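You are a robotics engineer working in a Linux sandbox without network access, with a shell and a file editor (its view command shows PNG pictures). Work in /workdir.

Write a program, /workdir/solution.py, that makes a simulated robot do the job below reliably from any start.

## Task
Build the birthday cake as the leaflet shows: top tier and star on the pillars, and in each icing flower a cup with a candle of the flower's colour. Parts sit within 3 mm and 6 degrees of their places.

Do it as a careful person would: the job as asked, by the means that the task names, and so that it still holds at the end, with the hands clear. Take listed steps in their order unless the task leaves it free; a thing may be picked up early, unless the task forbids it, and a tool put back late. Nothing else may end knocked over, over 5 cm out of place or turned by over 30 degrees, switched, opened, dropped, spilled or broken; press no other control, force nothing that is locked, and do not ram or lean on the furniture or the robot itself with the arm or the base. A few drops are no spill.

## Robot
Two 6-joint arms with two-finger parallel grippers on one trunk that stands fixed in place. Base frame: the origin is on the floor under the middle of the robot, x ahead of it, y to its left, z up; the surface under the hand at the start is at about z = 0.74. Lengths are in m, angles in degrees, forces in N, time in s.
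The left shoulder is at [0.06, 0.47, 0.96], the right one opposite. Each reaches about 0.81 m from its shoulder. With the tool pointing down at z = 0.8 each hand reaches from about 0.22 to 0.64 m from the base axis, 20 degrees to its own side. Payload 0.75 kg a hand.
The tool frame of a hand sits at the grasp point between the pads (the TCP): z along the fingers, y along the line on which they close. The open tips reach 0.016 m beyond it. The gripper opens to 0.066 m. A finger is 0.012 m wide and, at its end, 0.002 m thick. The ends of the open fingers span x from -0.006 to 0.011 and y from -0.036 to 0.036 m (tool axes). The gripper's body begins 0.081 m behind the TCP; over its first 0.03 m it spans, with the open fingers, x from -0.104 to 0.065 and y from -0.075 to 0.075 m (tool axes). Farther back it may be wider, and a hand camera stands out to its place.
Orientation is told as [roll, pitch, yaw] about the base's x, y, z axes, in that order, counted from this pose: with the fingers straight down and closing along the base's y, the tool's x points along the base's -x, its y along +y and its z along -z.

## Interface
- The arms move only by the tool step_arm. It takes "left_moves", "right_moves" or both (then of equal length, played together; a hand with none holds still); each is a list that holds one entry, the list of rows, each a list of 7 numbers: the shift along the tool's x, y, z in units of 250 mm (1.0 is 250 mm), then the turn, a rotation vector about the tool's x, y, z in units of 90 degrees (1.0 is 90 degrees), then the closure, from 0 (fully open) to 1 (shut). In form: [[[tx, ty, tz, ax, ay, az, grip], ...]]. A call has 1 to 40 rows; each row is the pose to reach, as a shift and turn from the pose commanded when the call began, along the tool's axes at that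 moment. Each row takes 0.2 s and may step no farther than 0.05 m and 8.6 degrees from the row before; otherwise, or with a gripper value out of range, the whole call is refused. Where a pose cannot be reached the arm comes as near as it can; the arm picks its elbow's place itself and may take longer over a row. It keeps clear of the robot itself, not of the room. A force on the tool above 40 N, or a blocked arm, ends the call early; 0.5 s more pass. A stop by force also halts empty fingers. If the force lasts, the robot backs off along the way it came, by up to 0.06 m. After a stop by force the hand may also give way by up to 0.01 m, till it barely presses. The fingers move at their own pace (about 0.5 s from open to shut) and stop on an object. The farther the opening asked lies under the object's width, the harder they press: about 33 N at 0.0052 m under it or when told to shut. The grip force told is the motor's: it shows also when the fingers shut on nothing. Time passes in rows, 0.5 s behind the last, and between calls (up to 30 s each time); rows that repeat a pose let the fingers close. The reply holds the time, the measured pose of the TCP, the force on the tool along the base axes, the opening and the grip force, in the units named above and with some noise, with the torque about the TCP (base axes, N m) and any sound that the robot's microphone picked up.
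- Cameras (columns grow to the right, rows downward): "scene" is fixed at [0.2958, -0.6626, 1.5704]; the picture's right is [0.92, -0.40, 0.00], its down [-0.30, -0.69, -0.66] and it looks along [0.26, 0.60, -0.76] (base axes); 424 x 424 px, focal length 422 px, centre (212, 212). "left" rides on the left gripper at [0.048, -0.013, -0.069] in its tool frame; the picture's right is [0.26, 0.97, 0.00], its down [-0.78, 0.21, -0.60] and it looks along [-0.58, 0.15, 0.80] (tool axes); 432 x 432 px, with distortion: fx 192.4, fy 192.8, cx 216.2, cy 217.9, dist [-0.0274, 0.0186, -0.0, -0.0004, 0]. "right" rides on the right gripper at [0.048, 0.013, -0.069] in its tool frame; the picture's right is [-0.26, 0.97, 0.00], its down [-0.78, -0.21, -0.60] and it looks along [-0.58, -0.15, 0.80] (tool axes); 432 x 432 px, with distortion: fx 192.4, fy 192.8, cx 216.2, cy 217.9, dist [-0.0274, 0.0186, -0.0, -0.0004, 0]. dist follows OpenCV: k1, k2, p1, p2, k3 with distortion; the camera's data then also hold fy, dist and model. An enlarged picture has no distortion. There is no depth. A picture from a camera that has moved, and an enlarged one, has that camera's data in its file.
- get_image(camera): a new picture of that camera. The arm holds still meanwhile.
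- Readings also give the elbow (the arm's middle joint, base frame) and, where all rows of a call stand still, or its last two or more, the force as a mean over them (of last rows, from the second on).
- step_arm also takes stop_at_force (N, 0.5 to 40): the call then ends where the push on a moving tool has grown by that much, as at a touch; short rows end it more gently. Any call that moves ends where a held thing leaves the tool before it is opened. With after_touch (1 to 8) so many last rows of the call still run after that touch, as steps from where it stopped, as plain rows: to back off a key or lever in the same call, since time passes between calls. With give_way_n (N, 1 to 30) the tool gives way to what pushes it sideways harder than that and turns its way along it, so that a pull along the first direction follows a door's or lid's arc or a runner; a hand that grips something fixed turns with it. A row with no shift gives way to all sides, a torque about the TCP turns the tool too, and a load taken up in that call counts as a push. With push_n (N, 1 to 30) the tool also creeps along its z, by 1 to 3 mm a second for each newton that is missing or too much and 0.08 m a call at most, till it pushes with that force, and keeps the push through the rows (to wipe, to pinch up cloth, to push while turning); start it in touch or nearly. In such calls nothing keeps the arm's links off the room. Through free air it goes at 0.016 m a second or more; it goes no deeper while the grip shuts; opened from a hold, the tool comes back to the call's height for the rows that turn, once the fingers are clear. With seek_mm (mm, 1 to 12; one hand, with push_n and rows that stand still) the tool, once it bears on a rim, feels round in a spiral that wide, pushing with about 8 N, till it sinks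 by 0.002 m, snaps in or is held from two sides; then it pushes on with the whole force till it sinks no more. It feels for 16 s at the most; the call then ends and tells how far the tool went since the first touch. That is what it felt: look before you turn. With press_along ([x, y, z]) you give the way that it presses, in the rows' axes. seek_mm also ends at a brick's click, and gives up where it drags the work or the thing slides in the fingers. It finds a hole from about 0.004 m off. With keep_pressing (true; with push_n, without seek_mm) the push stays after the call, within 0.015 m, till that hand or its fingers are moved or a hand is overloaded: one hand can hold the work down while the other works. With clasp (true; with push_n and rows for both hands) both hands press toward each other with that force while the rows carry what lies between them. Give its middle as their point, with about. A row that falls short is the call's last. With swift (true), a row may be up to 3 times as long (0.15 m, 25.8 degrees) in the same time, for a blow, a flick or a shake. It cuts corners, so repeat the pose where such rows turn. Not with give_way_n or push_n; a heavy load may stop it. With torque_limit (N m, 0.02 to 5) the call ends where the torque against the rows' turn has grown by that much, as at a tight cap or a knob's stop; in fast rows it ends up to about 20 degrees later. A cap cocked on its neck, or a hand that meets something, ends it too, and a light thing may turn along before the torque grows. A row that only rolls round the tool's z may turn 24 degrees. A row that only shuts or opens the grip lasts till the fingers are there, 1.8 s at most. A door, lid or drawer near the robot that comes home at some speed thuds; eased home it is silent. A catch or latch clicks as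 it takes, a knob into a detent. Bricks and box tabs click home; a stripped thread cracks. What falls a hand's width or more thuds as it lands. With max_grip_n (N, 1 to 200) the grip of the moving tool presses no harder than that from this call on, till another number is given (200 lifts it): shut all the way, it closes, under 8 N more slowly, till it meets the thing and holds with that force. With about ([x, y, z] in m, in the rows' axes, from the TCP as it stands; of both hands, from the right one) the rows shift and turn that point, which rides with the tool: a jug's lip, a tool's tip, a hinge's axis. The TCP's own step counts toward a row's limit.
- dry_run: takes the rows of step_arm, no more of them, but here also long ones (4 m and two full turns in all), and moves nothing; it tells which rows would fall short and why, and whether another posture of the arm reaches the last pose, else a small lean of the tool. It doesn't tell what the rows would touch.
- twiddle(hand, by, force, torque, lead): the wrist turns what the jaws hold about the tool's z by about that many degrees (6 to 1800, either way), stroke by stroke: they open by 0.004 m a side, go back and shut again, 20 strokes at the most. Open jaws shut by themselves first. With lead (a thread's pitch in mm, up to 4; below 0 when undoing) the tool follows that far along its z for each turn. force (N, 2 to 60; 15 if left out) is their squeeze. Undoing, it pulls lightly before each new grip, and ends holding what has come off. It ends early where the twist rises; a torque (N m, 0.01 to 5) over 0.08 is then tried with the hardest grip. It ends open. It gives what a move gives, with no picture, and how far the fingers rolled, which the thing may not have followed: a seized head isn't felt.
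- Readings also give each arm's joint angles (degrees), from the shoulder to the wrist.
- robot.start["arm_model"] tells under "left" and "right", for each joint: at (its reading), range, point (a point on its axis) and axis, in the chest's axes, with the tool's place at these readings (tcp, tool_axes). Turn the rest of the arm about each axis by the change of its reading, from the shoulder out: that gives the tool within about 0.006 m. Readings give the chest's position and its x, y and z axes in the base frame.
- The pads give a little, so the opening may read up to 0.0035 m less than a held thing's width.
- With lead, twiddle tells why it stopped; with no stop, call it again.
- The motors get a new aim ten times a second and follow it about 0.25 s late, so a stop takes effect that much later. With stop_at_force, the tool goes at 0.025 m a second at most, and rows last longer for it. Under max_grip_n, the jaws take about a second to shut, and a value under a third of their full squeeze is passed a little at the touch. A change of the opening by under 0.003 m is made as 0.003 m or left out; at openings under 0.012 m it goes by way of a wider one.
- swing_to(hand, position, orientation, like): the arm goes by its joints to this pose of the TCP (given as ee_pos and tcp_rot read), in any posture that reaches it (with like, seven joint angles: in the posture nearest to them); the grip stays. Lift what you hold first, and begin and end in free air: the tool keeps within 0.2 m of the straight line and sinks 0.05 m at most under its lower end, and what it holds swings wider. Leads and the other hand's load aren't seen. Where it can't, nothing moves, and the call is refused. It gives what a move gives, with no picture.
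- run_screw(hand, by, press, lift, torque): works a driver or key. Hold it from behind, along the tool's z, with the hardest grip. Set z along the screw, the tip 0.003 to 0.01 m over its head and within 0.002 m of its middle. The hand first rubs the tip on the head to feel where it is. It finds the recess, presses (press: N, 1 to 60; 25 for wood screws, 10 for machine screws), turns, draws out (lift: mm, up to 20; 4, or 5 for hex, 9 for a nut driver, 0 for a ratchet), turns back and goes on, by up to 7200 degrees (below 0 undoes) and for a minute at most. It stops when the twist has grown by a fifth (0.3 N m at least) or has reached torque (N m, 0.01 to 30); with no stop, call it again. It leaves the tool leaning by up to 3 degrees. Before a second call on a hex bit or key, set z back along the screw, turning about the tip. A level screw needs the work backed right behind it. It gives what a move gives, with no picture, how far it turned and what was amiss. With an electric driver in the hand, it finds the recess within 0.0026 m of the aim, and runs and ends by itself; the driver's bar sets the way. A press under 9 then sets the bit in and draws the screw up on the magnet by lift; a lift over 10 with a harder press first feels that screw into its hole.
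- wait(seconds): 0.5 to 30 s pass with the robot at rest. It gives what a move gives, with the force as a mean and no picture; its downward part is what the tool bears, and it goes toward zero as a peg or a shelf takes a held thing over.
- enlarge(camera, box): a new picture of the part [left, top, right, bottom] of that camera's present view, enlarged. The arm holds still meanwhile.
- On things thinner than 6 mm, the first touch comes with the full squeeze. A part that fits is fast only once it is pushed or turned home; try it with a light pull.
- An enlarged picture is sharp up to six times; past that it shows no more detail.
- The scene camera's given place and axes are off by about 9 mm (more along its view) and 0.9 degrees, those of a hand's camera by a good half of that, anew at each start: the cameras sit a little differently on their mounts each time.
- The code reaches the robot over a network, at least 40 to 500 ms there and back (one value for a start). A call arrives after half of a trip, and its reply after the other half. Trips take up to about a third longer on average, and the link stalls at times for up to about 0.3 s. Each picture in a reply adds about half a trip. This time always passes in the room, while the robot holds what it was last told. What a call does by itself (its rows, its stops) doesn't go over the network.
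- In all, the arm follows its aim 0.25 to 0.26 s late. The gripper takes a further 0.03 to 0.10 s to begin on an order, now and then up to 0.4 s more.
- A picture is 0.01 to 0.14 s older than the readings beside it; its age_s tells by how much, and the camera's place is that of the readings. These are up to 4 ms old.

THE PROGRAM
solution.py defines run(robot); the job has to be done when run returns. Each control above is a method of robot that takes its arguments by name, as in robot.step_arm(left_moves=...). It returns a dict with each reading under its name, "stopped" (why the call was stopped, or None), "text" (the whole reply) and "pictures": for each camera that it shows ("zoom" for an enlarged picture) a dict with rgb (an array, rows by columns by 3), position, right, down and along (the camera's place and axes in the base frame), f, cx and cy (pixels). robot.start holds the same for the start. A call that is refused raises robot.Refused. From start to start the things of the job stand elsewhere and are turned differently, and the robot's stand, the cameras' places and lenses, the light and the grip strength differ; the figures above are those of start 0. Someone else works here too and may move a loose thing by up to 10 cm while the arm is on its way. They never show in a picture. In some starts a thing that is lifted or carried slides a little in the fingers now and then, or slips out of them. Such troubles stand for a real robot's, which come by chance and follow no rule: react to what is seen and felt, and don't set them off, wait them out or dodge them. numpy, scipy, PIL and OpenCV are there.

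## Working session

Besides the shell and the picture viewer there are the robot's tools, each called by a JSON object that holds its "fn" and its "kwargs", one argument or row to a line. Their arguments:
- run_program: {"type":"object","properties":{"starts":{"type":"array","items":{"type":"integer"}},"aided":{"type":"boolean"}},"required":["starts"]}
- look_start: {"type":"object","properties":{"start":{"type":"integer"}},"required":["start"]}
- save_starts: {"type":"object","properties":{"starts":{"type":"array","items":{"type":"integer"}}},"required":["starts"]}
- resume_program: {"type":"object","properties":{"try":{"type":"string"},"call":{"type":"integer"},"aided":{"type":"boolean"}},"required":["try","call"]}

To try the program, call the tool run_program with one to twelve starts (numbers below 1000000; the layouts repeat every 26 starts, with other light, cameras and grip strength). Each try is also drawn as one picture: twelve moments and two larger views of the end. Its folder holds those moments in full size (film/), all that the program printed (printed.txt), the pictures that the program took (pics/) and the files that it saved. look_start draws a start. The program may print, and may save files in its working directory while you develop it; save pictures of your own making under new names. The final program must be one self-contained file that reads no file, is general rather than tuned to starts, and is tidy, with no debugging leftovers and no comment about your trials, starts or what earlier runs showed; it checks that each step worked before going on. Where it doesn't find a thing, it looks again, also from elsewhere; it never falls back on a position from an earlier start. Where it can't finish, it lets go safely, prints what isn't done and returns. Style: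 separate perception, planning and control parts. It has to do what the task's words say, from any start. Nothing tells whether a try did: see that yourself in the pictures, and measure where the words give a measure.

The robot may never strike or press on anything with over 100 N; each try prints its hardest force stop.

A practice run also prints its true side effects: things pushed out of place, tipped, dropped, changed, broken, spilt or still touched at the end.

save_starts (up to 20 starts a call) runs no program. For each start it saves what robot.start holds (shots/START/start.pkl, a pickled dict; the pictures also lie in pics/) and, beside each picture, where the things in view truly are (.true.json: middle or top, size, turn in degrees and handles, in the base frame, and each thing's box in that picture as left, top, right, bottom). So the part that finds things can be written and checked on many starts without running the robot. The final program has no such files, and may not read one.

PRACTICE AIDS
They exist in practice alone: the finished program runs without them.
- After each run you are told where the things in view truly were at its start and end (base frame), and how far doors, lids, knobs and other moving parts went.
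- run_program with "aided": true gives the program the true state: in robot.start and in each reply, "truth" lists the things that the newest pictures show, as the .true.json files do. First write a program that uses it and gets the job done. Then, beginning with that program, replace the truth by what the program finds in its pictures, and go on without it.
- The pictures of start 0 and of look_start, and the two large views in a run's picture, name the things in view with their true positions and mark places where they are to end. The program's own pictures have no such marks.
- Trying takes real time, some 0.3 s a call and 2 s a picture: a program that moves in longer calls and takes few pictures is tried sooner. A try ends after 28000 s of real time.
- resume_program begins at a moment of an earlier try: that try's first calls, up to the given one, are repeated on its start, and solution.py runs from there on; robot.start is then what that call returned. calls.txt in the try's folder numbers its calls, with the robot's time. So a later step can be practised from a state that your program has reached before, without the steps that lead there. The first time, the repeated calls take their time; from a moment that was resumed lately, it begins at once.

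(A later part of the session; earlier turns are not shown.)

```bash
cd /workdir; cat src/d_finding.py src/f_planning.py
```

```text
# ======================================================================================
# Perception: finding things by their colours, and calibrating the arms on the cake
# ======================================================================================

def ramp(value, low, high):
    return np.clip((value - low) / (high - low), 0, 1)


def likeness(view, colour):
    """How much each pixel looks like a colour, from 0 to 1. A speck also stands out around it."""
    red, green, blue = np.moveaxis(np.log(view.smooth + 6), -1, 0)
    red, blue, lit = red - green, blue - green, ramp(view.smooth.max(2), 30, 55)

    def standing_out(value):
        size = int(np.clip(0.035 * view.focal / (view.eye[2] - TABLE_Z), 9, 99)) | 1
        return cv2.morphologyEx(value, cv2.MORPH_TOPHAT, np.ones((size, size), np.uint8))

    from_white = np.hypot(red - 0.02, (blue + 0.12) * 0.7)
    looks = {
        "mint": lambda: ramp(-red, 0.0, 0.07) * ramp(blue, -0.5, -0.35) * ramp(-blue, -0.15, -0.05),
        "pink": lambda: ramp(red, 0.25, 0.4) * ramp(blue, -0.25, -0.12),
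        "blue": lambda: ramp(blue, 0.05, 0.2) * ramp(-red, 0.05, 0.15),
        "yellow": lambda: ramp(-blue, 0.35, 0.6) * ramp(-red, -0.35, -0.25),
        "white": lambda: ramp(-from_white, -0.15, -0.07),
        "board": lambda: ramp(red + blue, -0.08, 0.06) * ramp(red, -0.05, 0.05),
        "wood": lambda: ramp(-blue, 0.2, 0.32) * ramp(red, 0.05, 0.14),
        "white speck": lambda: ramp(-from_white, -0.2, -0.1) * ramp(standing_out(-from_white), 0.04, 0.12),
        "pink speck": lambda: ramp(standing_out(red), 0.06, 0.22) * ramp(red + 1.5 * blue, 0.1, 0.3),
        "blue speck": lambda: ramp(standing_out(blue - red), 0.08, 0.28) * ramp(blue, -0.08, 0.06),
        "yellow speck": lambda: ramp(standing_out(-blue), 0.12, 0.35) * ramp(-red, -0.5, -0.38),
        "gold speck": lambda: ramp(standing_out(-blue), 0.15, 0.4) * ramp(-blue, 0.55, 0.8),
    }
    return (lit * looks[colour]()).astype(np.float32)


class Mosaic:
    """Colours that several views agree on, in level layers over a part of the table."""

    def __init__(self, views, low, high, cell=2 * MM, ignored=()):
        self.views, self.low, self.cell = views, np.asarray(low, float)[:2], cell
        self.size = tuple(int(n) for n in (np.asarray(high)[:2] - self.low) / cell + 1)
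        self.x, self.y = np.meshgrid(*(a + cell * np.arange(n) for a, n in zip(self.low, self.size)))
        self.clear = [np.float32(~view.covered_by(
            [t for t in view.occluders if t.name == "finger"] + list(ignored))) for view in views]
        self.likeness, self.layers = {}, {}

    def points(self, z):
        return np.dstack([self.x, self.y, np.full_like(self.x, z)])

    def layer(self, colour, z):
        level = int(round(z / self.cell))
        if colour not in self.likeness:
            self.likeness[colour] = [np.dstack([likeness(view, colour) * clear, clear])
                                     for view, clear in zip(self.views, self.clear)]
        if (colour, level) not in self.layers:
            total = np.zeros(self.x.shape + (2,), np.float32)
            for view, image in zip(self.views, self.likeness[colour]):
                plane = np.array([X * self.cell, Y * self.cell, np.r_[self.low, level * self.cell] - view.eye])
                to_pixels = view.lens @ view.pose[:3, :3].T @ plane.T
                depth = np.float32((to_pixels[2, 0] * (self.x - self.low[0]) + to_pixels[2, 1]
                                    * (self.y - self.low[1])) / self.cell + to_pixels[2, 2])
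                weight = (depth > 0.03) * (0.3 / np.maximum(depth, 0.25)) ** 2
                total += weight[..., None] * cv2.warpPerspective(
                    image, to_pixels, self.size, flags=cv2.INTER_LINEAR | cv2.WARP_INVERSE_MAP)
            self.layers[colour, level] = total[..., 0] / (total[..., 1] + 0.15)
        return self.layers[colour, level]

    def votes(self, spots, pose):
        """For a pose over each cell, the weighted sum of what its spots find.

        A spot is a colour, points in the pose's frame, and a weight for their mean.
        """
        votes = np.zeros(self.x.shape, np.float32)
        for colour, points, weight in spots:
            for point in apply(pose, points):
                (x, y), (wide, high) = np.rint(point[:2] / self.cell).astype(int), self.size
                if abs(x) < wide and abs(y) < high:
                    source = self.layer(colour, point[2])[max(y, 0):high + min(y, 0), max(x, 0):wide + min(x, 0)]
                    votes[max(-y, 0):high - max(y, 0), max(-x, 0):wide - max(x, 0)] += source * (weight / len(points))
        return cv2.blur(votes, (3, 3))

    def footprint(self, things):
        """Mask of the cells under things."""
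        mask = np.zeros(self.x.shape, np.uint8)
        for thing in things:
            cells = (apply(thing.pose, thing.shape.corners)[:, :2] - self.low) / self.cell
            cv2.fillConvexPoly(mask, cv2.convexHull(cells.astype(np.int32)), 1)
        return mask > 0

    def above_halo(self, votes, radius):
        """How far votes stand above those on a ring round them."""
        ring = np.rint(circle(radius / self.cell)[:-1:6, :2]).astype(int)
        pad = np.abs(ring).max()
        wide, (rows, columns) = np.pad(votes, pad, mode="edge"), votes.shape
        return votes - sum(wide[y:y + rows, x:x + columns] for x, y in ring + pad) * (1.3 / len(ring))

    def peaks(self, poses, votes, count=1, apart=0.0):
        """The best placings of the poses by their votes, as (vote, pose), a distance apart."""
        best, which = np.full(self.x.shape, -1.0), np.zeros(self.x.shape, int)
        for index, own in enumerate(votes):
            which[own > best] = index
            best = np.maximum(best, own)
        found = []
        for _ in range(count):
            at = np.unravel_index(best.argmax(), best.shape)
            found.append((best[at], shift([self.x[at], self.y[at], 0]) @ poses[which[at]]))
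            best[np.hypot(self.x - self.x[at], self.y - self.y[at]) <= apart] = -1
        return found

    def matches(self, spots, poses, count=1, apart=0.0):
        return self.peaks(poses, (self.votes(spots, pose) for pose in poses), count, apart)


def cake_by_colour(views, around, spread):
    """The level pose near a point at which the flowers best match the colours, with its vote."""
    mosaic = Mosaic(views, around[:2] - spread - 0.08, around[:2] + spread + 0.08, 3 * MM)
    petals = circle(7 * MM)[:-1:18]
    spots = [(colour, flower + petals, 0.11) for colour, flower in zip(FLOWER_COLOURS, FLOWERS)]
    spots.append(("mint", apply(turn(Z, 30 * DEG), FLOWERS), 0.34))
    return mosaic.matches(spots, planar(0, 0, CAKE_TOP, np.arange(0, 180, 6) * DEG))[0]


def frame_of(half_x, half_y, z=0.0):
    """Points round a rectangle."""
    corners = np.array([[1, 1], [-1, 1], [-1, -1], [1, -1], [1, 1]]) * [half_x, half_y]
    return sampled(np.c_[corners, [z] * 5], 0.04)[0]


def settle_on_edges(thing, views, scenery, tolerances):
    """Fits a thing that stands level; returns the share of its edges that was met."""
    guess = Guess(thing, (20, 20, 0.5), (0.1, 0.1, 5))
    for tolerance in tolerances:
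        refine([guess], views, scenery, tolerance)
    return guess.score


def find_fixtures(views, cake):
    """The two boards and the leaflet, as far as they show."""
    mosaic = Mosaic(views, (0.1, -0.8), (1.15, 0.8), 5 * MM, [cake])
    spots = [("board", frame_of(0.102, 0.132), 0.7), ("board", frame_of(0.05, 0.07), 0.3),
             ("board", frame_of(0.122, 0.152), -0.5)]
    found = [(vote, Thing("board", BOARD, pose)) for vote, pose in
             mosaic.matches(spots, planar(0, 0, BOARD_TOP, np.arange(0, 180, 3) * DEG), 2, 0.22)]

    def on_card(across, heights):
        y, z = combinations(across, heights)
        return np.c_[-0.0965 * (1 - z / 0.265), y, z]

    heights = (0.01, 0.05, 0.1, 0.16)
    spots = [("white", on_card(np.linspace(-0.2, 0.2, 7), heights), 1.0),
             ("white", on_card((-0.222, 0.222), heights), -0.4),
             ("white", on_card(np.linspace(-0.2, 0.2, 7), [0.0]) - 0.012 * X, -0.4)]
    found += [(vote, Thing("leaflet", LEAFLET, pose)) for vote, pose in
              mosaic.matches(spots, planar(0, 0, TABLE_Z, np.arange(-60, 61, 3) * DEG))]
    things = [thing for vote, thing in found if vote > 0.3]
    return [thing for thing in things if settle_on_edges(thing, views, things + [cake], (8 * MM, 3 * MM)) > 0.25]


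def candidates(views, world, name, colour, low, high, fallen=False):
    """Points at which the colours suggest a part that is not yet known, the likeliest first.

    Only a part that may have fallen is sought on the cake too, and in every stance.
    """
    kind, (look, shown) = KINDS[name], KINDS[name].look
    known = [t for t in world.things() if t.name not in ("board", "shoulders") + ("cake",) * fallen]
    mosaic = Mosaic(views, low, high, ignored=known)
    on_board, at_cake = mosaic.footprint(world.named("board")), mosaic.footprint([world.cake])
    stances = list(kind.stances) if fallen or name in ("cup", "plate", "tier") else []
    ways = [(BOARD_TOP, stance, on_board) for stance in stances + [kind.in_hole] if stance is not None]
    ways += [(TABLE_Z, stance, ~on_board) for stance in stances]
    ways += [(CAKE_TOP, stance, at_cake) for stance in stances * fallen]
    poses, allowed = [], []
    for z, stance, where in ways:
        long = abs(stance[2, 2]) < 0.5 and np.ptp(shown[:, 2]) > 0.02
        centred = shift(-apply(stance, kind.middle) * [1, 1, 0]) @ stance
        for yaw in np.arange(0, 180, 15 if long else 180) * DEG:
            poses.append(planar(0, 0, z, yaw) @ centred)
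            allowed.append(where)
    across = np.ptp(kind.shape.corners[:, 0])
    votes = (mosaic.above_halo(mosaic.votes([(look.format(colour), shown, 1.0)], pose), across + 8 * MM) * where
             for pose, where in zip(poses, allowed))
    return [(vote, apply(pose, kind.middle))
            for vote, pose in mosaic.peaks(poses, votes, 12, max(across, 0.016)) if vote > 0.04]


def colour_of(candle, views):
    """The colour of a candle's stripes."""
    points = apply(candle.pose, on_axis(*range(20, 55)))
    shares = [sum(view.lookup(likeness(view, f"{colour} speck"), view.project(points[None])).mean()
                  for view in views) for colour in FLOWER_COLOURS[:3]]
    LOG('  colours', np.array(shares) * 10)
    return FLOWER_COLOURS[np.argmax(shares)]


def offset_grid(spread, step, axes=(X, Y)):
    ruler = np.arange(-spread, spread + step / 2, step)
    return np.stack(combinations(*[ruler] * len(axes)), -1) @ np.array(axes)


def resting_poses(world, kind, point):
    """The ways in which a part may rest with its middle over a point."""
    near = point + offset_grid(0.01, 0.01)
    on_board = clearance(world.named("board"), near * [1, 1, 0] + (BOARD_TOP - 0.005) * Z) < 0
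    on_cake = length((near - world.cake.pose[:3, 3])[:, :2]) < 0.085
    surfaces = ([(BOARD_TOP, stance) for stance in [*kind.stances, kind.in_hole] if on_board.any()]
                + [(CAKE_TOP, stance) for stance in kind.stances if on_cake.any()]
                + [(TABLE_Z, stance) for stance in kind.stances if not (on_board | on_cake).all()])
    poses = []
    for z, stance in surfaces:
        if stance is not None:
            period = 360 if abs(stance[2, 2]) < 0.5 else 360 / kind.symmetry if kind.symmetry else 1
            middle = apply(stance, kind.middle) * [1, 1, 0]
            poses += list(planar(*point[:2], z, np.arange(0, period, 15) * DEG) @ shift(-middle) @ stance)
    return np.array(poses)


def fit_part(name, poses, views, scenery, spread):
    """The best fit of a resting part that starts from any of the poses, shifted within a spread."""
    shape, guesses = KINDS[name].shape, []
    step = max(1.2 * MM, spread / 12)
    for pose in best_matches(shape, poses, offset_grid(spread, step), views, scenery, step, 4):
        guesses.append(Guess(Part(name, pose), (5, 5, 1.5), (2, 2, 15)))
        refine(guesses[-1:], views, scenery, 2 * MM)
    return max(guesses, key=lambda guess: guess.score)


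def sight_cake(view, rough):
    """The cake as one picture shows it, with no trust in the camera's pose; None if unclear."""
    poses = rough @ turn(Z, np.array([-3, 0, 3]) * DEG)
    guesses = []
    for pose in best_matches(CAKE, poses, offset_grid(8 * MM, 1.5 * MM), [view], [], 2 * MM, 2):
        guesses.append(Guess(Thing("cake", CAKE, pose), 20, 5, pivot=pose[:3, 3]))
        for tolerance in (4 * MM, 1.5 * MM):
            refine(guesses[-1:], [view], [], tolerance, drift=1e-6)
    best = max(guesses, key=lambda guess: guess.score)
    return best if best.score > 0.7 and best.seen > 130 else None


class Calibration:
    """Finds the errors of both arms from what their cameras see of the cake."""

    FLOOR = np.diag(np.repeat([0.1 * MM, 0.03 * DEG], 3) ** 2)

    def __init__(self, arms):
        self.arms, self.sightings, self.cakes = arms, [], []

    def add(self, arm, view, guess, moved):
        """Takes in a sighting; one of a cake that has moved counts as one of another cake."""
        if moved:
            self.cakes.append([*guess.thing.pose[:2, 3], yaw_of(guess.thing.pose)])
        doubt = np.linalg.inv(guess.information + guess.stiffness) + self.FLOOR
        self.sightings.append((arm, view.told, inverse(view.pose) @ guess.thing.pose,
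                               np.linalg.cholesky(np.linalg.inv(doubt)).T, len(self.cakes) - 1))

    def solve(self):
        """Sets the arms' errors, and returns the cake's latest pose."""
        groups = []
        for arm in self.arms:
            own = [s[1:] for s in self.sightings if s[0] is arm]
            if own:
                told, seen, weights, which = map(np.array, zip(*own))
                groups.append((arm.kinematics, arm.joints_at(told), seen, weights, which))

        def misfits(values):
            for arm, errors in zip(self.arms, values[:36].reshape(2, 18)):
                arm.kinematics.errors = errors * Kinematics.SPREAD
            x, y, yaw = values[36:].reshape(-1, 3).T
            cakes, out = planar(x, y, CAKE_TOP, yaw), [values[:36]]
            for kinematics, q, seen, weights, which in groups:
                off = difference(kinematics.tool(q) @ kinematics.eye() @ seen, cakes[which])
                off = (weights @ off[..., None])[..., 0]
                out.append((off / (1 + (off ** 2).mean(1, keepdims=True) / 9) ** 0.25).ravel())
            return np.concatenate(out)

        start = np.concatenate([arm.kinematics.errors / Kinematics.SPREAD for arm in self.arms] + self.cakes)
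        values = least_squares(misfits, start, x_scale="jac", max_nfev=25).x
        misfits(values)
        self.cakes = list(values[36:].reshape(-1, 3))
        return planar(*self.cakes[-1][:2], CAKE_TOP, self.cakes[-1][2])


# ======================================================================================
# Planning: room for the arm, ways through the air, viewpoints and grasps
# ======================================================================================

def arm_things(arm, q=None):
    """An arm with what it holds, as things that are in the way of others."""
    q = arm.q if q is None else q
    elbow, wrist, _ = arm.kinematics.links(q + arm.kinematics.errors[:6])
    tool = arm.kinematics.tool(q)
    things = [Thing("palm", PALM, tool)]
    things += [Thing("finger", FINGER, pose) for pose in finger_poses(tool, arm.opening)]
    for start, end in ((arm.kinematics.shoulder, elbow), (elbow, wrist)):
        along = turn(Z, bearing(end - start)) @ turn(Y, np.arccos(unit(end - start)[2]))
        things.append(Thing("link", LINK, shift(start) @ along))
    return things + ([Thing("load", arm.load.shape, tool @ arm.hold)] if arm.load else [])


def room(arm, q, obstacles, opening=None, limit=0.02, stride=1):
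    """Free space round the arm beyond its safety margins, at each of many joint readings.

    The hand is taken as it is, or empty at a given opening. A stride over 1 makes it a quick look.
    """
    q = np.atleast_2d(q)
    fingers = [apply(pose, FINGER.corners) for pose in finger_poses(np.eye(4), opening or arm.opening)]
    if arm.load and opening is None:
        fingers.append(apply(arm.hold, arm.load.shape.edges(X)[0][::3]))
    fingers = np.vstack(fingers)
    points = apply(arm.kinematics.tool(q), np.vstack([fingers, PALM.corners])[::stride])
    margins = np.r_[np.interp(fingers[:, 2], [-0.04, 0], [3 * MM, 1 * MM]), [7 * MM] * len(PALM.corners)]
    spare = (clearance(obstacles, points, limit + 7 * MM) - margins[::stride]).min(1)
    elbow, wrist, _ = arm.kinematics.links(q + arm.kinematics.errors[:6])
    forearm = elbow[:, None] + (wrist - elbow)[:, None] * np.linspace(0, 1, 7)[:, None]
    spare = np.minimum(spare, clearance(obstacles, forearm, limit + 0.055).min(1) - 0.055)
    return np.minimum(spare, limit)


def travel_time(q, other):
    """A measure of the way between two postures."""
    return length((q - other) * [0.5, 0.5, 0.35, 0.2, 0.25, 0.15])


def route(arm, goal, obstacles, margin=0.015):
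    """Postures through which the arm gets to a goal, moving evenly by its joints."""
    kinematics, start = arm.kinematics, arm.q
    ends = kinematics.tool(np.array([start, goal]))[:, :3, 3]
    spare_at_ends = room(arm, [start, goal], obstacles)

    def is_free(a, b):
        q = np.linspace(a, b, int(travel_time(a, b) / 0.012) + 2)
        from_ends = length(kinematics.tool(q)[:, None, :3, 3] - ends)
        needed = np.minimum((spare_at_ends - 2 * MM + 0.15 * from_ends).min(1), margin)
        in_range = kinematics.allows(q) | (from_ends[:, 0] < 0.15)
        return in_range.all() and all((room(arm, q[i::4], obstacles) >= needed[i::4]).all()
                                      for i in range(min(4, len(q))))

    if is_free(start, goal):
        return [goal]
    nodes = [start, goal, arm.home]
    for q, (up, back) in itertools.product(
            (start, goal, (start + goal) / 2), ((0.04, 0), (0.08, 0.02), (0.14, 0.06), (0.1, 0.14))):
        retreat = up * Z - back * apply(turn(Z, q[0]), X)
        nodes.append(kinematics.joints(shift(retreat) @ kinematics.tool(q)))
    nodes += [np.r_[arm.home[:3], q[3:]] for q in (start, goal)]
    nodes += [np.r_[q[0], arm.home[1:]] for q in (start, goal)]
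    nodes = [q for q in nodes if np.isfinite(q).all()]
    reached, offers = {}, [(0.0, 0, [])]
    while offers:
        offers.sort(key=lambda offer: -offer[0] - travel_time(nodes[offer[1]], goal))
        cost, node, way = offers.pop()
        if node in reached or (way and not is_free(nodes[way[-1]], nodes[node])):
            continue
        if node == 1:
            return [nodes[n] for n in way[1:]] + [goal]
        reached[node] = cost
        offers += [(cost + 0.03 + travel_time(nodes[node], q), n, way + [node])
                   for n, q in enumerate(nodes) if n not in reached]
    raise Trouble(f"no free way for the {arm.hand} arm")


def viewpoints(arm, target, distances, off_axis=8 * DEG):
    """Postures from which the camera has a point in view beyond the fingertips, and its places."""
    kinematics = arm.kinematics
    heading, tilt, spin, distance = combinations(
        np.arange(0, 360, 20) * DEG, np.array([5, 20, 35, 50, 65]) * DEG,
        np.arange(0, 360, 45) * DEG, distances)
    attitude = tool_attitude(heading, tilt, spin)
    eye = kinematics.eye()[:3, 3]
    sight = Z * np.cos(off_axis) - unit(eye * [1, 1, 0]) * np.sin(off_axis)
    eyes = target - apply(attitude, sight) * distance[:, None]
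    q = kinematics.joints(shift(eyes - apply(attitude, eye)) @ attitude)
    good = np.isfinite(q[:, 0]) & (q[:, 2] > 30 * DEG) & (q[:, 4] > 22 * DEG)
    return q[good], eyes[good]


def first_with_room(arm, q, cost, obstacles, margin=0.015):
    """The indices of the postures that have room, the cheapest first."""
    order = np.argsort(cost)[:np.isfinite(cost).sum()]
    for batch in np.array_split(order, len(order) // 16 + 1):
        if len(batch):
            yield from batch[room(arm, q[batch], obstacles) >= margin]


def best_viewpoint(arm, points, distances, steepness, obstacles, scenery, other_eyes=()):
    """A near posture from which points show at a slope, and not as they do from other eyes."""
    target = points.mean(0)
    q, eyes = viewpoints(arm, target, distances)
    sights = unit(eyes - target)
    rays = points[:, None] + unit(eyes[:, None] - points)[:, :, None] * np.geomspace(0.004, 0.13, 16)[:, None]
    hidden = (clearance(scenery, rays, 0.002).min(2) < 0.001).mean(1)
    cost = travel_time(q, arm.q) + 4 * hidden + 2 * np.maximum(0, np.abs(sights[:, 2] - steepness) - 0.1)
    cost += 3 * (length(eyes - target) - min(distances))
    for eye in other_eyes:
        cost += 3 * np.maximum(0, np.abs(sights @ unit(eye - target)) - 0.5)
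    for best in first_with_room(arm, q, cost, obstacles):
        return q[best]
    raise Trouble(f"the {arm.hand} camera cannot be brought to look there")


def covering_viewpoints(arm, middle, spread, distances, obstacles, count):
    """Viewpoints that between them show a square of the table steeply and from several sides."""
    points = middle + offset_grid(spread, spread / 5)
    q = np.vstack([viewpoints(arm, target, distances, 22 * DEG)[0]
                   for target in middle + offset_grid(spread / 2, spread / 2)])
    cameras = arm.kinematics.tool(q) @ arm.kinematics.eye()
    eyes, (across, down, depth) = cameras[:, :3, 3], np.moveaxis(apply(inverse(cameras), points), -1, 0)
    sights = eyes[:, None] - points
    worth = unit(sights)[..., 2] ** 3 * np.minimum(max(distances) / length(sights), 1)
    worth *= (np.abs(across) < depth) & (down > -depth) & (down < -0.15 * depth)
    need, fresh, chosen = np.ones(len(points)), np.ones(len(q)), []
    for _ in range(count):
        best = next(first_with_room(arm, q, -fresh * (worth @ need), obstacles), None)
        if best is not None:
            chosen.append(q[best])
            need *= 1 - 0.6 * worth[best]
            fresh *= 1 - np.exp(-(length(eyes - eyes[best]) / (0.35 * min(distances))) ** 2)
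    return short_tour(arm.q, chosen)


def short_tour(start, postures):
    tour, postures = [start], list(postures)
    while postures:
        tour.append(postures.pop(int(np.argmin(travel_time(np.array(postures), tour[-1])))))
    return tour[1:]


def varied_viewpoints(arm, target, obstacles, count):
    """Viewpoints in postures that differ as much as possible."""
    q, eyes = viewpoints(arm, target, (0.19, 0.26), 16 * DEG)
    steep = unit(eyes - target)[:, 2] > 0.6
    chosen = [arm.q]
    for _ in range(count):
        apart = length((q[:, None] - np.array(chosen)) * [2, 2, 1.5, 1, 1.5, 0.5]).min(1)
        best = next(first_with_room(arm, q, np.where(steep, -apart, np.inf), obstacles), None)
        if best is not None:
            chosen.append(q[best])
    return short_tour(arm.q, chosen[1:])
```

```bash
cd /workdir; cat src/g_moves.py src/h_control.py
```

```text
# ======================================================================================
# Planning: how a part is taken and put, and how the cake is brought round
# ======================================================================================

def awkwardness(q):
    """A cost for postures in which the arm is hard to control."""
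    return (np.maximum(0, 50 - q[..., 2] / DEG) ** 2 / 400 + np.maximum(0, 35 - q[..., 4] / DEG) ** 2 / 300
            + np.maximum(0, np.abs(q[..., 3]) / DEG - 80) / 60
            + np.maximum(0, np.abs(q[..., 5]) / DEG - 155) / 20)


class Stations:
    """Short paths of tool poses along which an arm might work, with their costs.

    Each pose of a path has its own obstacles. A cost is a lower bound until the room along
    its path is checked; slack is taken off the safety margins.
    """

    def __init__(self, arm, paths, scenes, opening, slack=0.0):
        self.arm, self.paths, self.scenes, self.opening, self.slack = arm, paths, scenes, opening, slack
        self.q = np.full(paths.shape[:-2] + (6,), np.nan)
        downward = paths[..., 0, 2, 2] < 0.1
        self.q[downward] = arm.kinematics.joints(paths[downward])
        cost = awkwardness(self.q).mean(-1) + length(np.diff(self.q, axis=-2)).sum(-1)
        self.cost, self.checked = np.where(np.isnan(cost), np.inf, cost), np.zeros(cost.shape, bool)

    @classmethod
    def from_above(cls, arm, tools, obstacles, opening, rise, slack=0.0):
        paths = shift(np.outer([0, rise / 2, rise], Z)) @ tools[..., None, :, :]
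        return cls(arm, paths, [obstacles] * 3, opening, slack)

    def check(self, merit, count=40):
        """Checks the room at the unchecked stations of least finite merit."""
        merit = np.where(self.checked, np.inf, merit).ravel()
        which = np.argsort(merit)[:min(count, np.isfinite(merit).sum())]
        self.checked.flat[which] = True
        q, least = self.q.reshape(self.cost.size, -1, 6)[which], np.full(len(which), 5 * MM)
        for level, stride in [(0, 11), (0, 1)] + [(level, 3) for level in range(1, q.shape[1])]:
            left = least >= -self.slack
            if left.any():
                spare = room(self.arm, q[left, level], self.scenes[level], self.opening, 5 * MM, stride)
                least[left] = np.minimum(least[left], spare)
        self.cost.flat[which] += np.where(least < -self.slack, np.inf, (1 - least / (5 * MM)) ** 2)

    def best(self, limit=np.inf, extra=0.0):
        """Index of the cheapest station with room, or None if it costs more than a limit."""
        while (merit := self.cost + extra).min() < limit:
            index = np.unravel_index(merit.argmin(), merit.shape)
            if self.checked[index]:
                return index
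            self.check(np.where(merit < limit, merit, np.inf))
        return None


def cheapest(first, second, limit, symmetry=0):
    """The pair of stations in one row that costs least, under a limit: its cost and indices, or None.

    With a symmetry, only columns that lie an equal part of a whole turn apart go together.
    """
    def mates(costs):
        if not symmetry:
            return costs.min(1, keepdims=True)
        return np.tile(costs.reshape(len(costs), symmetry, -1).min(1), symmetry)

    while (total := first.cost + mates(second.cost)).min() < limit:
        one = np.unravel_index(total.argmin(), total.shape)
        alone = np.full(total.shape, np.inf)
        alone[one] = 0
        other = np.unravel_index((second.cost + mates(alone)).argmin(), second.cost.shape)
        if first.checked[one] and second.checked[other]:
            return total[one], one, other
        for own, partner in ((first, second), (second, first)):
            merit = own.cost + mates(partner.cost)
            if not own.checked.flat[merit.argmin()]:
                own.check(np.where(merit < limit, merit, np.inf))
    return None


class Transfer:
    """How an arm takes a part (a grip, and the tool in the part's frame) and where it goes.

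    It goes to a place on the cake or, with none, is laid at the goal to be taken anew.
    """

    def __init__(self, arm, part, grip, grasp, goal, place, cost):
        self.arm, self.part, self.grip, self.grasp = arm, part, grip, grasp
        self.goal, self.place, self.cost = goal, place, cost


class Stroke:
    """One slide of the cake between the fingertips: its poses, and each arm's tool poses."""

    def __init__(self, cakes, tools):
        self.cakes, self.tools = cakes, tools


def steepest(poses, grasps):
    """For each row of grasps and each pose of a part, the column in which the tool is most upright."""
    return np.einsum("pi,rsi->rps", poses[:, 2, :3], grasps[..., :3, 2]).argmin(-1)


def on_its_rest(part):
    """A part's pose, lifted onto the surface under it where it was measured a little too low."""
    sunk = np.array([TABLE_Z, BOARD_TOP, CAKE_TOP]) - apply(part.pose, part.shape.corners)[:, 2].min()
    return shift(Z * sunk[sunk < 3 * MM].max(initial=0.0)) @ part.pose


def laying_poses(world, part):
    """Poses in which a part may be laid on a free spot of a board."""
    kind, others = part.kind, [thing for thing in world.loose if thing is not part]
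    x, y = combinations([-0.05, 0.0, 0.05], [-0.09, -0.045, 0.0, 0.045, 0.09])
    spots = np.vstack([apply(board.pose, np.c_[x, y, 0 * x]) for board in world.named("board")] + [np.empty((0, 3))])
    spots = spots[clearance(others, spots + 0.01 * Z, 0.1) > kind.shape.radius + 0.015]
    lying = shift(-apply(kind.stances[0], kind.shape.centre) * [1, 1, 0]) @ kind.stances[0]
    return (shift(spots)[:, None] @ turn(Z, np.arange(0, 360, 20) * DEG) @ lying).reshape(-1, 4, 4)


FINGERTIP = np.array([PAD_X, 0, 16 * MM])
SHUT = 1 * MM
CLASP_GAP, CLASP_HEIGHT, CLASP_RISE = 0.011, TABLE_Z + 6 * MM, 0.03


class Planner:
    """Chooses the next move for the world as it stands."""

    def __init__(self, arms, world, limit, slack=0.0):
        self.arms, self.world, self.limit, self.slack = arms, world, limit, slack
        self.taking, self.putting = functools.cache(self.taking), functools.cache(self.putting)

    def taking(self, arm, part, grip):
        tools = on_its_rest(part) @ grip.grasps
        stations = Stations.from_above(
            arm, tools, self.world.around([part]), grip.opening, part.kind.rise, self.slack)
        for failed in part.failures:
            off = difference(tools.reshape(-1, 4, 4), failed)
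            alike = (length(off[:, :3]) < 8 * MM) & (length(off[:, 3:]) < 20 * DEG)
            stations.cost += 0.8 * alike.reshape(tools.shape[:2])
        stations.cost += grip.cost
        return stations

    def putting(self, arm, place, grip, cake):
        pose = self.world.cake.pose if cake is None else cake.pose
        return Stations.from_above(
            arm, pose @ place.local @ grip.grasps, self.world.around(cake=pose), grip.opening, place.kind.rise)

    def nearness(self, part):
        """A bonus for a part that lies where the hands need room to turn the cake."""
        return 0.8 * (length((part.centre - self.world.cake.pose[:3, 3])[:2]) < FOIL_RADIUS + 0.07)

    def direct(self, places, parts, cake=None):
        """The best transfer of one of the parts to one of the places; far pillars come first."""
        best, bound = None, np.inf
        for arm, part, place in itertools.product(self.arms, parts, places):
            goal = (cake or self.world.cake).pose @ place.local
            bias = -self.nearness(part) - 25 * (place.name == "pillar") * length(goal[:3, 3] - arm.kinematics.shoulder)
            for grip in part.kind.grips:
                taking = self.taking(arm, part, grip)
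                limit = min(self.limit, bound - bias)
                found = taking.cost.min() < limit and cheapest(
                    taking, self.putting(arm, place, grip, cake), limit, part.kind.symmetry)
                if found:
                    cost, one, other = found
                    turned = goal @ turn(Z, grip.sides[other[1]] - grip.sides[one[1]])
                    best, bound = Transfer(arm, part, grip, grip.grasps[one], turned, place, cost), cost + bias
        return best

    def handy_arm(self, part):
        """An arm that can take a part from its upper side, as it has to be held to be put in."""
        for arm, grip in itertools.product(self.arms, part.kind.grips):
            from_top = np.where(grip.grasps[..., 2, 2] < -np.cos(56 * DEG), 0, np.inf)
            if self.taking(arm, part, grip).best(self.limit - 0.6, from_top):
                return arm
        return None

    def relay(self, part):
        """The best way to lay a part where it is handy, or None."""
        kind, poses, best = part.kind, laying_poses(self.world, part), None
        obstacles, limit = self.world.around([part]), self.limit + 1.5
        for arm in self.arms:
            grips = [grip for grip in kind.grips + kind.other_grips if self.taking(arm, part, grip).best(self.limit)]
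            near = poses[length(poses[:, :3, 3] - arm.kinematics.shoulder) < 0.62]
            if not grips or not len(near):
                continue
            afterwards = self.retaking_costs(arm, kind, near, obstacles)
            near, afterwards = near[np.isfinite(afterwards)], afterwards[np.isfinite(afterwards)]
            for grip in grips if len(near) else ():
                columns = steepest(near, grip.grasps)
                tools = near @ np.take_along_axis(grip.grasps, columns[..., None, None], 1)
                laying = Stations.from_above(arm, shift(2 * MM * Z) @ tools, obstacles, grip.opening, kind.rise)
                laying.cost += afterwards
                found = cheapest(self.taking(arm, part, grip), laying, limit)
                if found:
                    limit, one, other = found
                    best = Transfer(arm, part, grip, grip.grasps[one], tools[other] @ inverse(grip.grasps[one]), None, limit)
        return best

    def retaking_costs(self, arm, kind, poses, obstacles):
        """What it costs to take a part from each pose as it has to be held; infinite for all but the best."""
        grip = kind.grips[-1]
        from_top = lean_of(TOOL_DOWN @ grip.grasps[:, 0])
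        grasps = grip.grasps[(from_top > 44 * DEG) & (from_top < 51 * DEG)]
        tools = poses @ np.take_along_axis(grasps, steepest(poses, grasps)[..., None, None], 1)
        stations = Stations.from_above(arm, tools, obstacles, grip.opening, kind.rise, 1 * MM)
        for _ in range(2):
            stations.check(np.where(stations.cost == stations.cost.min(0), stations.cost, np.inf), 90)
        return np.where(stations.checked, stations.cost, np.inf).min(0)

    def working_spot(self, arm):
        """Where the cake may stand, near its own place, within easy reach of both arms and most of one."""
        world, here = self.world, self.world.cake.pose[:3, 3]
        spots = np.vstack([here, world.cake_home[:3, 3] + offset_grid(0.16, 0.01)])
        others = [thing for thing in world.fixtures + world.loose]
        rims = spots[:, None] * [1, 1, 0] + circle(FOIL_RADIUS, FOIL_TOP * Z)[::3]
        spare = clearance(others, rims, 0.05).min(1)
        cost = length(spots - world.cake_home[:3, 3]) + 4 * (0.05 - spare) + np.where(spare < 0.01, np.inf, 0)
        for each in self.arms:
            cost += 2.5 * np.maximum(0, length((spots - each.kinematics.shoulder)[:, :2]) - (0.68 if each is arm else 0.7))
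        cost[0] -= 0.03
        return spots[cost.argmin()]

    def better_stand(self, places, part, arm):
        """A pose of the cake, with few strokes to it, at which a part can go to one of the places."""
        spot, yaw = self.working_spot(arm), yaw_of(self.world.cake.pose)
        for turns in ((0, -30, 30, -60, 60), (-90, 90, -120, 120), (-150, 150, 180)):
            offers = []
            for angle in np.array(turns) * DEG:
                cake = Thing("cake", CAKE, planar(*spot, yaw + angle))
                if angle or length(spot - self.world.cake.pose[:3, 3]) > 0.01:
                    transfer = self.direct(places, [part], cake)
                    if transfer and transfer.cost < self.limit - 0.3:
                        astray = abs(wrap(yaw + angle - yaw_of(self.world.cake_home)))
                        offers.append((transfer.cost + 0.1 * abs(angle) + 0.1 * astray, cake.pose))
            if offers:
                return min(offers, key=lambda offer: offer[0])[1]
        return None

    def stroke(self, target):
        """The longest stroke that brings the cake towards a pose, or None."""
        start = self.world.cake.pose
        way = np.r_[target[:3, 3] - start[:3, 3], 0, 0, wrap(yaw_of(target) - yaw_of(start))]
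        fewest = int(abs(way[5]) / (75 * DEG)) + 1
        for count in sorted({fewest, fewest + 1, 2 * fewest + 1, 3 * fewest + 2}):
            cakes = np.array([nudged(start, way * share / count) for share in np.linspace(0, 1, 3)])
            sides = np.arange(40, 141, 10) * DEG - way[5] / count / 2
            clasps = [self.clasping(arm, cakes, sides + half) for arm, half in zip(self.arms, (0, np.pi))]
            found = cheapest(*clasps, self.limit + 3.5)
            if found:
                return Stroke(cakes, {arm: stations.paths[index][:3]
                                      for arm, stations, index in zip(self.arms, clasps, found[1:])})
        return None

    def clasping(self, arm, cakes, sides):
        """Stations at which the shut fingertips go along beside the cake's foil, at each of some sides."""
        veer, tilt, spin, follow = (values[:, None] for values in combinations(
            np.arange(-60, 61, 15) * DEG, np.arange(25, 61, 7) * DEG, np.arange(4) * 90 * DEG, (0.0, 0.5)))
        turned = wrap(yaw_of(cakes) - yaw_of(cakes[1]))
        outward = sides[:, None, None] + turned - turned[0]
        tips = cakes[:, :3, 3] * [1, 1, 0] + apply(turn(Z, outward), [FOIL_RADIUS + CLASP_GAP, 0, CLASP_HEIGHT])
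        attitudes = tool_attitude(outward[..., 1:2] + np.pi + veer + follow * turned, tilt, spin)
        paths = shift(tips) @ attitudes @ shift(-FINGERTIP)
        paths = np.concatenate([paths, shift(CLASP_RISE * Z) @ paths[:, :, ::2]], 2)
        scenes = [self.world.around(cake=cakes[n]) for n in (0, 1, 2, 0, 2)]
        stations = Stations(arm, paths, scenes, SHUT)
        stations.cost = awkwardness(stations.q).max(-1) + 0.3 * length(stations.q[..., 2, :] - stations.q[..., 0, :])
        stations.cost[np.isnan(stations.cost)] = np.inf
        return stations

    def next_move(self, places):
        """A transfer or a stroke that helps to fill one of the places, or None."""
        parts = sorted(self.world.parts_for(places[0]), key=lambda part: -self.nearness(part))
        if move := self.direct(places, parts):
            return move
        handy = {part: self.handy_arm(part) for part in parts}
        for part in parts:
            if not handy[part] and self.nearness(part) and (move := self.relay(part)):
                return move
        for part in [part for part in parts if handy[part]][:2]:
            stand = self.better_stand(places, part, handy[part])
            if stand is not None:
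                if move := self.stroke(stand):
                    return move
                parts = [part for part in self.world.loose if self.nearness(part)]
                return next(filter(None, map(self.relay, parts)), None)
        return next(filter(None, map(self.relay, [part for part in parts if not handy[part]])), None)


def next_move(arms, world, places):
    """The next move towards filling the places: an easy one if there is one."""
    for limit, slack in ((2.2, 0.0), (3.5, 1.5 * MM), (7.0, 3.5 * MM)):
        if move := Planner(arms, world, limit, slack).next_move(places):
            return move
    raise Trouble(f"no way was found to put in the {places[0]}")


# ======================================================================================
# Control: the arms with their soft, sticking joints, and their cameras
# ======================================================================================

class Slipped(Trouble):
    """The part has left the fingers."""


class Arm:
    """What is known of one arm: its readings, what it was last told, and what it holds."""

    def __init__(self, hand, readings):
        self.hand, self.kinematics = hand, Kinematics(hand)
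        self.home = np.array([-10 if hand == "left" else 10, -15, 92, 0, 88, 0]) * DEG
        self.q, self.closure, self.squeeze = None, 0.0, 200
        self.load, self.hold = None, None    # a held part, and its pose in the tool frame
        self.camera_offsets = []             # of the camera's told place from the readings
        self.lens = readings["pictures"][hand]
        self.update(readings)
        self.guess_command()

    def update(self, readings):
        told = Rotation.from_euler("xyz", readings[f"{self.hand}_tcp_rot"], degrees=True).as_matrix()
        tool = make_pose(told, readings[f"{self.hand}_ee_pos"]) @ TOOL_DOWN
        self.q = self.kinematics.read(readings[f"{self.hand}_joint angles"], tool)
        self.opening = readings[f"{self.hand}_opening"]

    def guess_command(self):
        """After a stop the command is not known exactly; the next journey sets it anew."""
        self.command = self.kinematics.nominal(self.q - self.kinematics.friction(self.q).mean(0))
        self.sure, self.band_errors = False, np.zeros((2, 6))

    @property
    def tool(self):
        return self.kinematics.tool(self.q)

    @property
    def aim(self):
        return self.kinematics.nominal_joints(self.command)

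    def band(self, q):
        return [edge + error for edge, error in zip(self.kinematics.friction(q), self.band_errors)]

    def learn_band(self, moved):
        """A joint that has just moved rests at the trailing edge of its friction band."""
        off, (low, high) = self.q - self.aim, self.band(self.q)
        trailing = [(moved > 0.08 * DEG) & (2 * off < low + high), (moved < -0.08 * DEG) & (2 * off > low + high)]
        trust = np.where([off < low, off > high], 0.8, 0.4 * np.array(trailing))
        self.band_errors = np.clip(self.band_errors + trust * (off - [low, high]), -1.5 * DEG, 1.5 * DEG)
        if np.abs(moved).max() > 8 * DEG:
            self.band_errors *= 0.3

    def aims_for(self, postures):
        """Aims that draw the joints through the postures in spite of weight and friction."""
        postures = np.vstack([self.q, postures])
        low, high = self.band(postures)
        shares = [np.clip((self.q - self.aim - low[0]) / (high[0] - low[0]), 0, 1)]
        for step in np.diff(postures, axis=0):
            shares.append(np.clip(shares[-1] - step / (0.1 * DEG), 0, 1))
        return (postures - low - np.array(shares) * (high - low))[1:]

    def command_for(self, point, goal):
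        """The command, shifted but not turned, that brings a point of the tool towards a goal."""
        probes = np.vstack([np.zeros(3), np.eye(3) * MM])
        aims = self.kinematics.nominal_joints(shift(probes) @ self.command)
        places = apply(self.kinematics.tool(self.q + np.vstack([np.zeros(6), np.eye(6) * 1e-4])), point)
        by_shift, by_joint = (aims[1:] - aims[0]).T / MM, (places[1:] - places[0]).T / 1e-4
        off, (low, high), step = self.q - aims[0], self.band(self.q), np.zeros(3)
        for _ in range(30):
            pulled = off - by_shift @ step
            moved = np.clip(pulled, np.minimum(low, off), np.maximum(high, off)) - pulled
            step += 0.6 * (goal - places[0] - by_joint @ moved)
        if not np.isfinite(step).all():
            raise Trouble(f"the {self.hand} arm is at the end of its reach")
        return shift(step) @ self.command

    def true_camera(self, told):
        """The true pose of the camera for the pose that a picture is told with."""
        return self.kinematics.tool(self.joints_at(told)) @ self.kinematics.eye()

    def joints_at(self, told):
        offset = np.median(self.camera_offsets, axis=0)
        return self.kinematics.nominal_joints(shift(-offset) @ told @ inverse(self.kinematics.mount))


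def told_pose(picture):
    axes = np.array([picture["right"], picture["down"], picture["along"]]).T
    return make_pose(Rotation.from_matrix(axes).as_matrix(), picture["position"])


class Rig:
    """Moves the arms and takes their pictures."""

    def __init__(self, robot):
        self.robot = robot
        self.arms = [Arm(hand, robot.start) for hand in HANDS]
        self.moves = 0

    def other(self, arm):
        return self.arms[arm is self.arms[0]]

    def call(self, name, **arguments):
        try:
            reply = getattr(self.robot, name)(**arguments)
        except self.robot.Refused as refusal:
            raise Trouble(f"{name} was refused: {refusal}") from None
        if "left_ee_pos" in reply:
            self.moves += 1
            for arm in self.arms:
                arm.update(reply)
                if arm.load:
                    arm.load.pose = arm.tool @ arm.hold
        return reply

    def play(self, commands, **options):
        """Sends rows of commanded poses, given for one arm or, equally many, for both."""
        for first in range(0, len(next(iter(commands.values()))), 40):
            moves, before = {}, {arm: arm.q for arm in commands}
            for arm, poses in commands.items():
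                poses = np.array(poses[first:first + 40])
                steps = difference(inverse(arm.command) @ poses, np.eye(4)) / np.repeat([0.25, np.pi / 2], 3)
                moves[f"{arm.hand}_moves"] = [np.c_[steps, [arm.closure] * len(steps)].tolist()]
            reply = self.call("step_arm", **moves, **options)
            for arm, poses in commands.items():
                arm.command = poses[first:first + 40][-1]
                arm.learn_band(arm.q - before[arm])
            if reply["stopped"]:
                for arm in commands:
                    arm.guess_command()
                raise Trouble(f"the arm was stopped: {reply['stopped']}")

    def rows(self, arm, postures, pace):
        """Commanded poses that lead through the postures at a pace (metres a row)."""
        aims = np.vstack([arm.aim, arm.aims_for(postures)])
        aims = np.vstack([np.linspace(a, b, 4, endpoint=False) for a, b in zip(aims, aims[1:])] + [aims[-1]])
        poses = arm.kinematics.nominal(aims)
        steps = difference(poses[1:], poses[:-1])
        effort = np.max([length(steps[:, :3]) / pace, length(steps[:, 3:]) / (8 * DEG),
                         np.abs(np.diff(aims, axis=0)).max(1) / (12 * DEG)], axis=0)
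        effort = np.r_[0, np.cumsum(effort + 1e-9)]
        at = np.linspace(0, effort[-1], int(effort[-1]) + 2)[1:]
        return list(arm.kinematics.nominal(np.stack([np.interp(at, effort, a) for a in aims.T], -1)))

    def travel(self, arm, waypoints):
        """Goes through free air, evenly by the joints from each posture to the next."""
        self.resume(arm)
        for goal in waypoints:
            self.play({arm: self.rows(arm, np.linspace(arm.q, goal, 12)[1:], 0.045)})

    def resume(self, arm):
        """Makes the command known again by naming a pose where the arm stands."""
        if not arm.sure:
            aim = arm.q - arm.kinematics.friction(arm.q).mean(0)
            pose = arm.kinematics.nominal(aim)
            angles = Rotation.from_matrix((pose @ TOOL_DOWN)[:3, :3]).as_euler("xyz", degrees=True)
            self.call("swing_to", hand=arm.hand, position=pose[:3, 3].tolist(), orientation=angles.tolist(),
                      like=np.insert(np.degrees(aim * arm.kinematics.signs), 2, 0).tolist())
            arm.command, arm.sure = pose, True

    def line(self, arm, goal, pace=0.012):
        """Moves the tool straight to a pose."""
        start = arm.tool
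        way = difference(goal, start)
        shares = np.linspace(0, 1, int(length(way[:3]) / 0.004) + 3)[1:]
        postures = arm.kinematics.nominal_joints(
            inverse(arm.kinematics.base()) @ np.array([nudged(start, way * s) for s in shares]))
        if np.isnan(postures).any():
            raise Trouble(f"the {arm.hand} arm cannot reach so far")
        self.play({arm: self.rows(arm, postures - arm.kinematics.errors[:6], pace)})

    def creep(self, arm, point, goal):
        """One fine step that brings a point of the tool towards a goal; returns where it is then."""
        way = arm.command_for(point, goal)[:3, 3] - arm.command[:3, 3]
        count = int(length(way) / 0.006) + 1
        self.play({arm: [shift(way * (n + 1) / count) @ arm.command for n in range(count)]})
        return apply(arm.tool, point)

    def descend(self, arm, point, goal, stride, lag_limit=4 * MM):
        """Lowers a point of the tool to a goal, steering sideways; returns the height that is left.

        The joints never turn back. A tool that falls behind is bearing on something, and ends it.
        """
        here, lag = apply(arm.tool, point), 0.0
        for _ in range(40):
            left = here[2] - goal[2]
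            if left < 0.6 * MM or lag > lag_limit:
                break
            drop = min(left, np.clip(left / 2, 2 * MM, stride))
            here = self.creep(arm, point, goal + (left - drop) * Z)
            lag = max(0.0, lag + drop - 1.3 * (left + goal[2] - here[2]))
            LOG('   down', (here - goal) / MM, lag / MM)
        return here[2] - goal[2]

    def centre(self, arm, point, goal, tolerance):
        """Steers a point of the tool over a goal, sinking as little as it can."""
        for _ in range(6):
            here = apply(arm.tool, point)
            if length((here - goal)[:2]) < tolerance or here[2] < goal[2] + 1 * MM:
                break
            here = self.creep(arm, point, np.r_[goal[:2], here[2] - 0.4 * MM])
            LOG('   centre', (here - goal) / MM)
        return length((apply(arm.tool, point) - goal)[:2])

    def grip(self, arm, opening, squeeze=200):
        arm.closure = float(np.clip(1 - opening / FULL_OPENING, 0, 1))
        options = {"max_grip_n": squeeze} if squeeze != arm.squeeze else {}
        arm.squeeze = squeeze
        self.play({arm: [arm.command] * 2}, **options)

    def picture(self, arm, target=None, radius=0.0):
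        """A view from an arm's camera: the whole of it, or enlarged round a ball."""
        if target is None:
            picture = self.call("get_image", camera=arm.hand)["pictures"][arm.hand]
        else:
            whole = View(arm.lens, arm.tool @ arm.kinematics.eye())
            pixels = whole.project(target + radius * np.vstack([whole.pose[:3, :2].T, -whole.pose[:3, :2].T]))
            half = np.clip(np.ptp(pixels, axis=0).max() / 2, 36, whole.size.min() / 2)
            middle = np.clip(pixels.mean(0), half, whole.size - half)
            box = np.rint(np.r_[middle - half, middle + half]).astype(int).tolist()
            picture = self.call("enlarge", camera=arm.hand, box=box)["pictures"]["zoom"]
        told = told_pose(picture)
        arm.camera_offsets.append(told[:3, 3] - (arm.kinematics.nominal(arm.q) @ arm.kinematics.mount)[:3, 3])
        hands = [thing for a in self.arms for thing in arm_things(a) if thing.name != "load"]
        view = View(picture, arm.true_camera(told), (arm.hand, self.moves), hands)
        view.told = told
        return view
```

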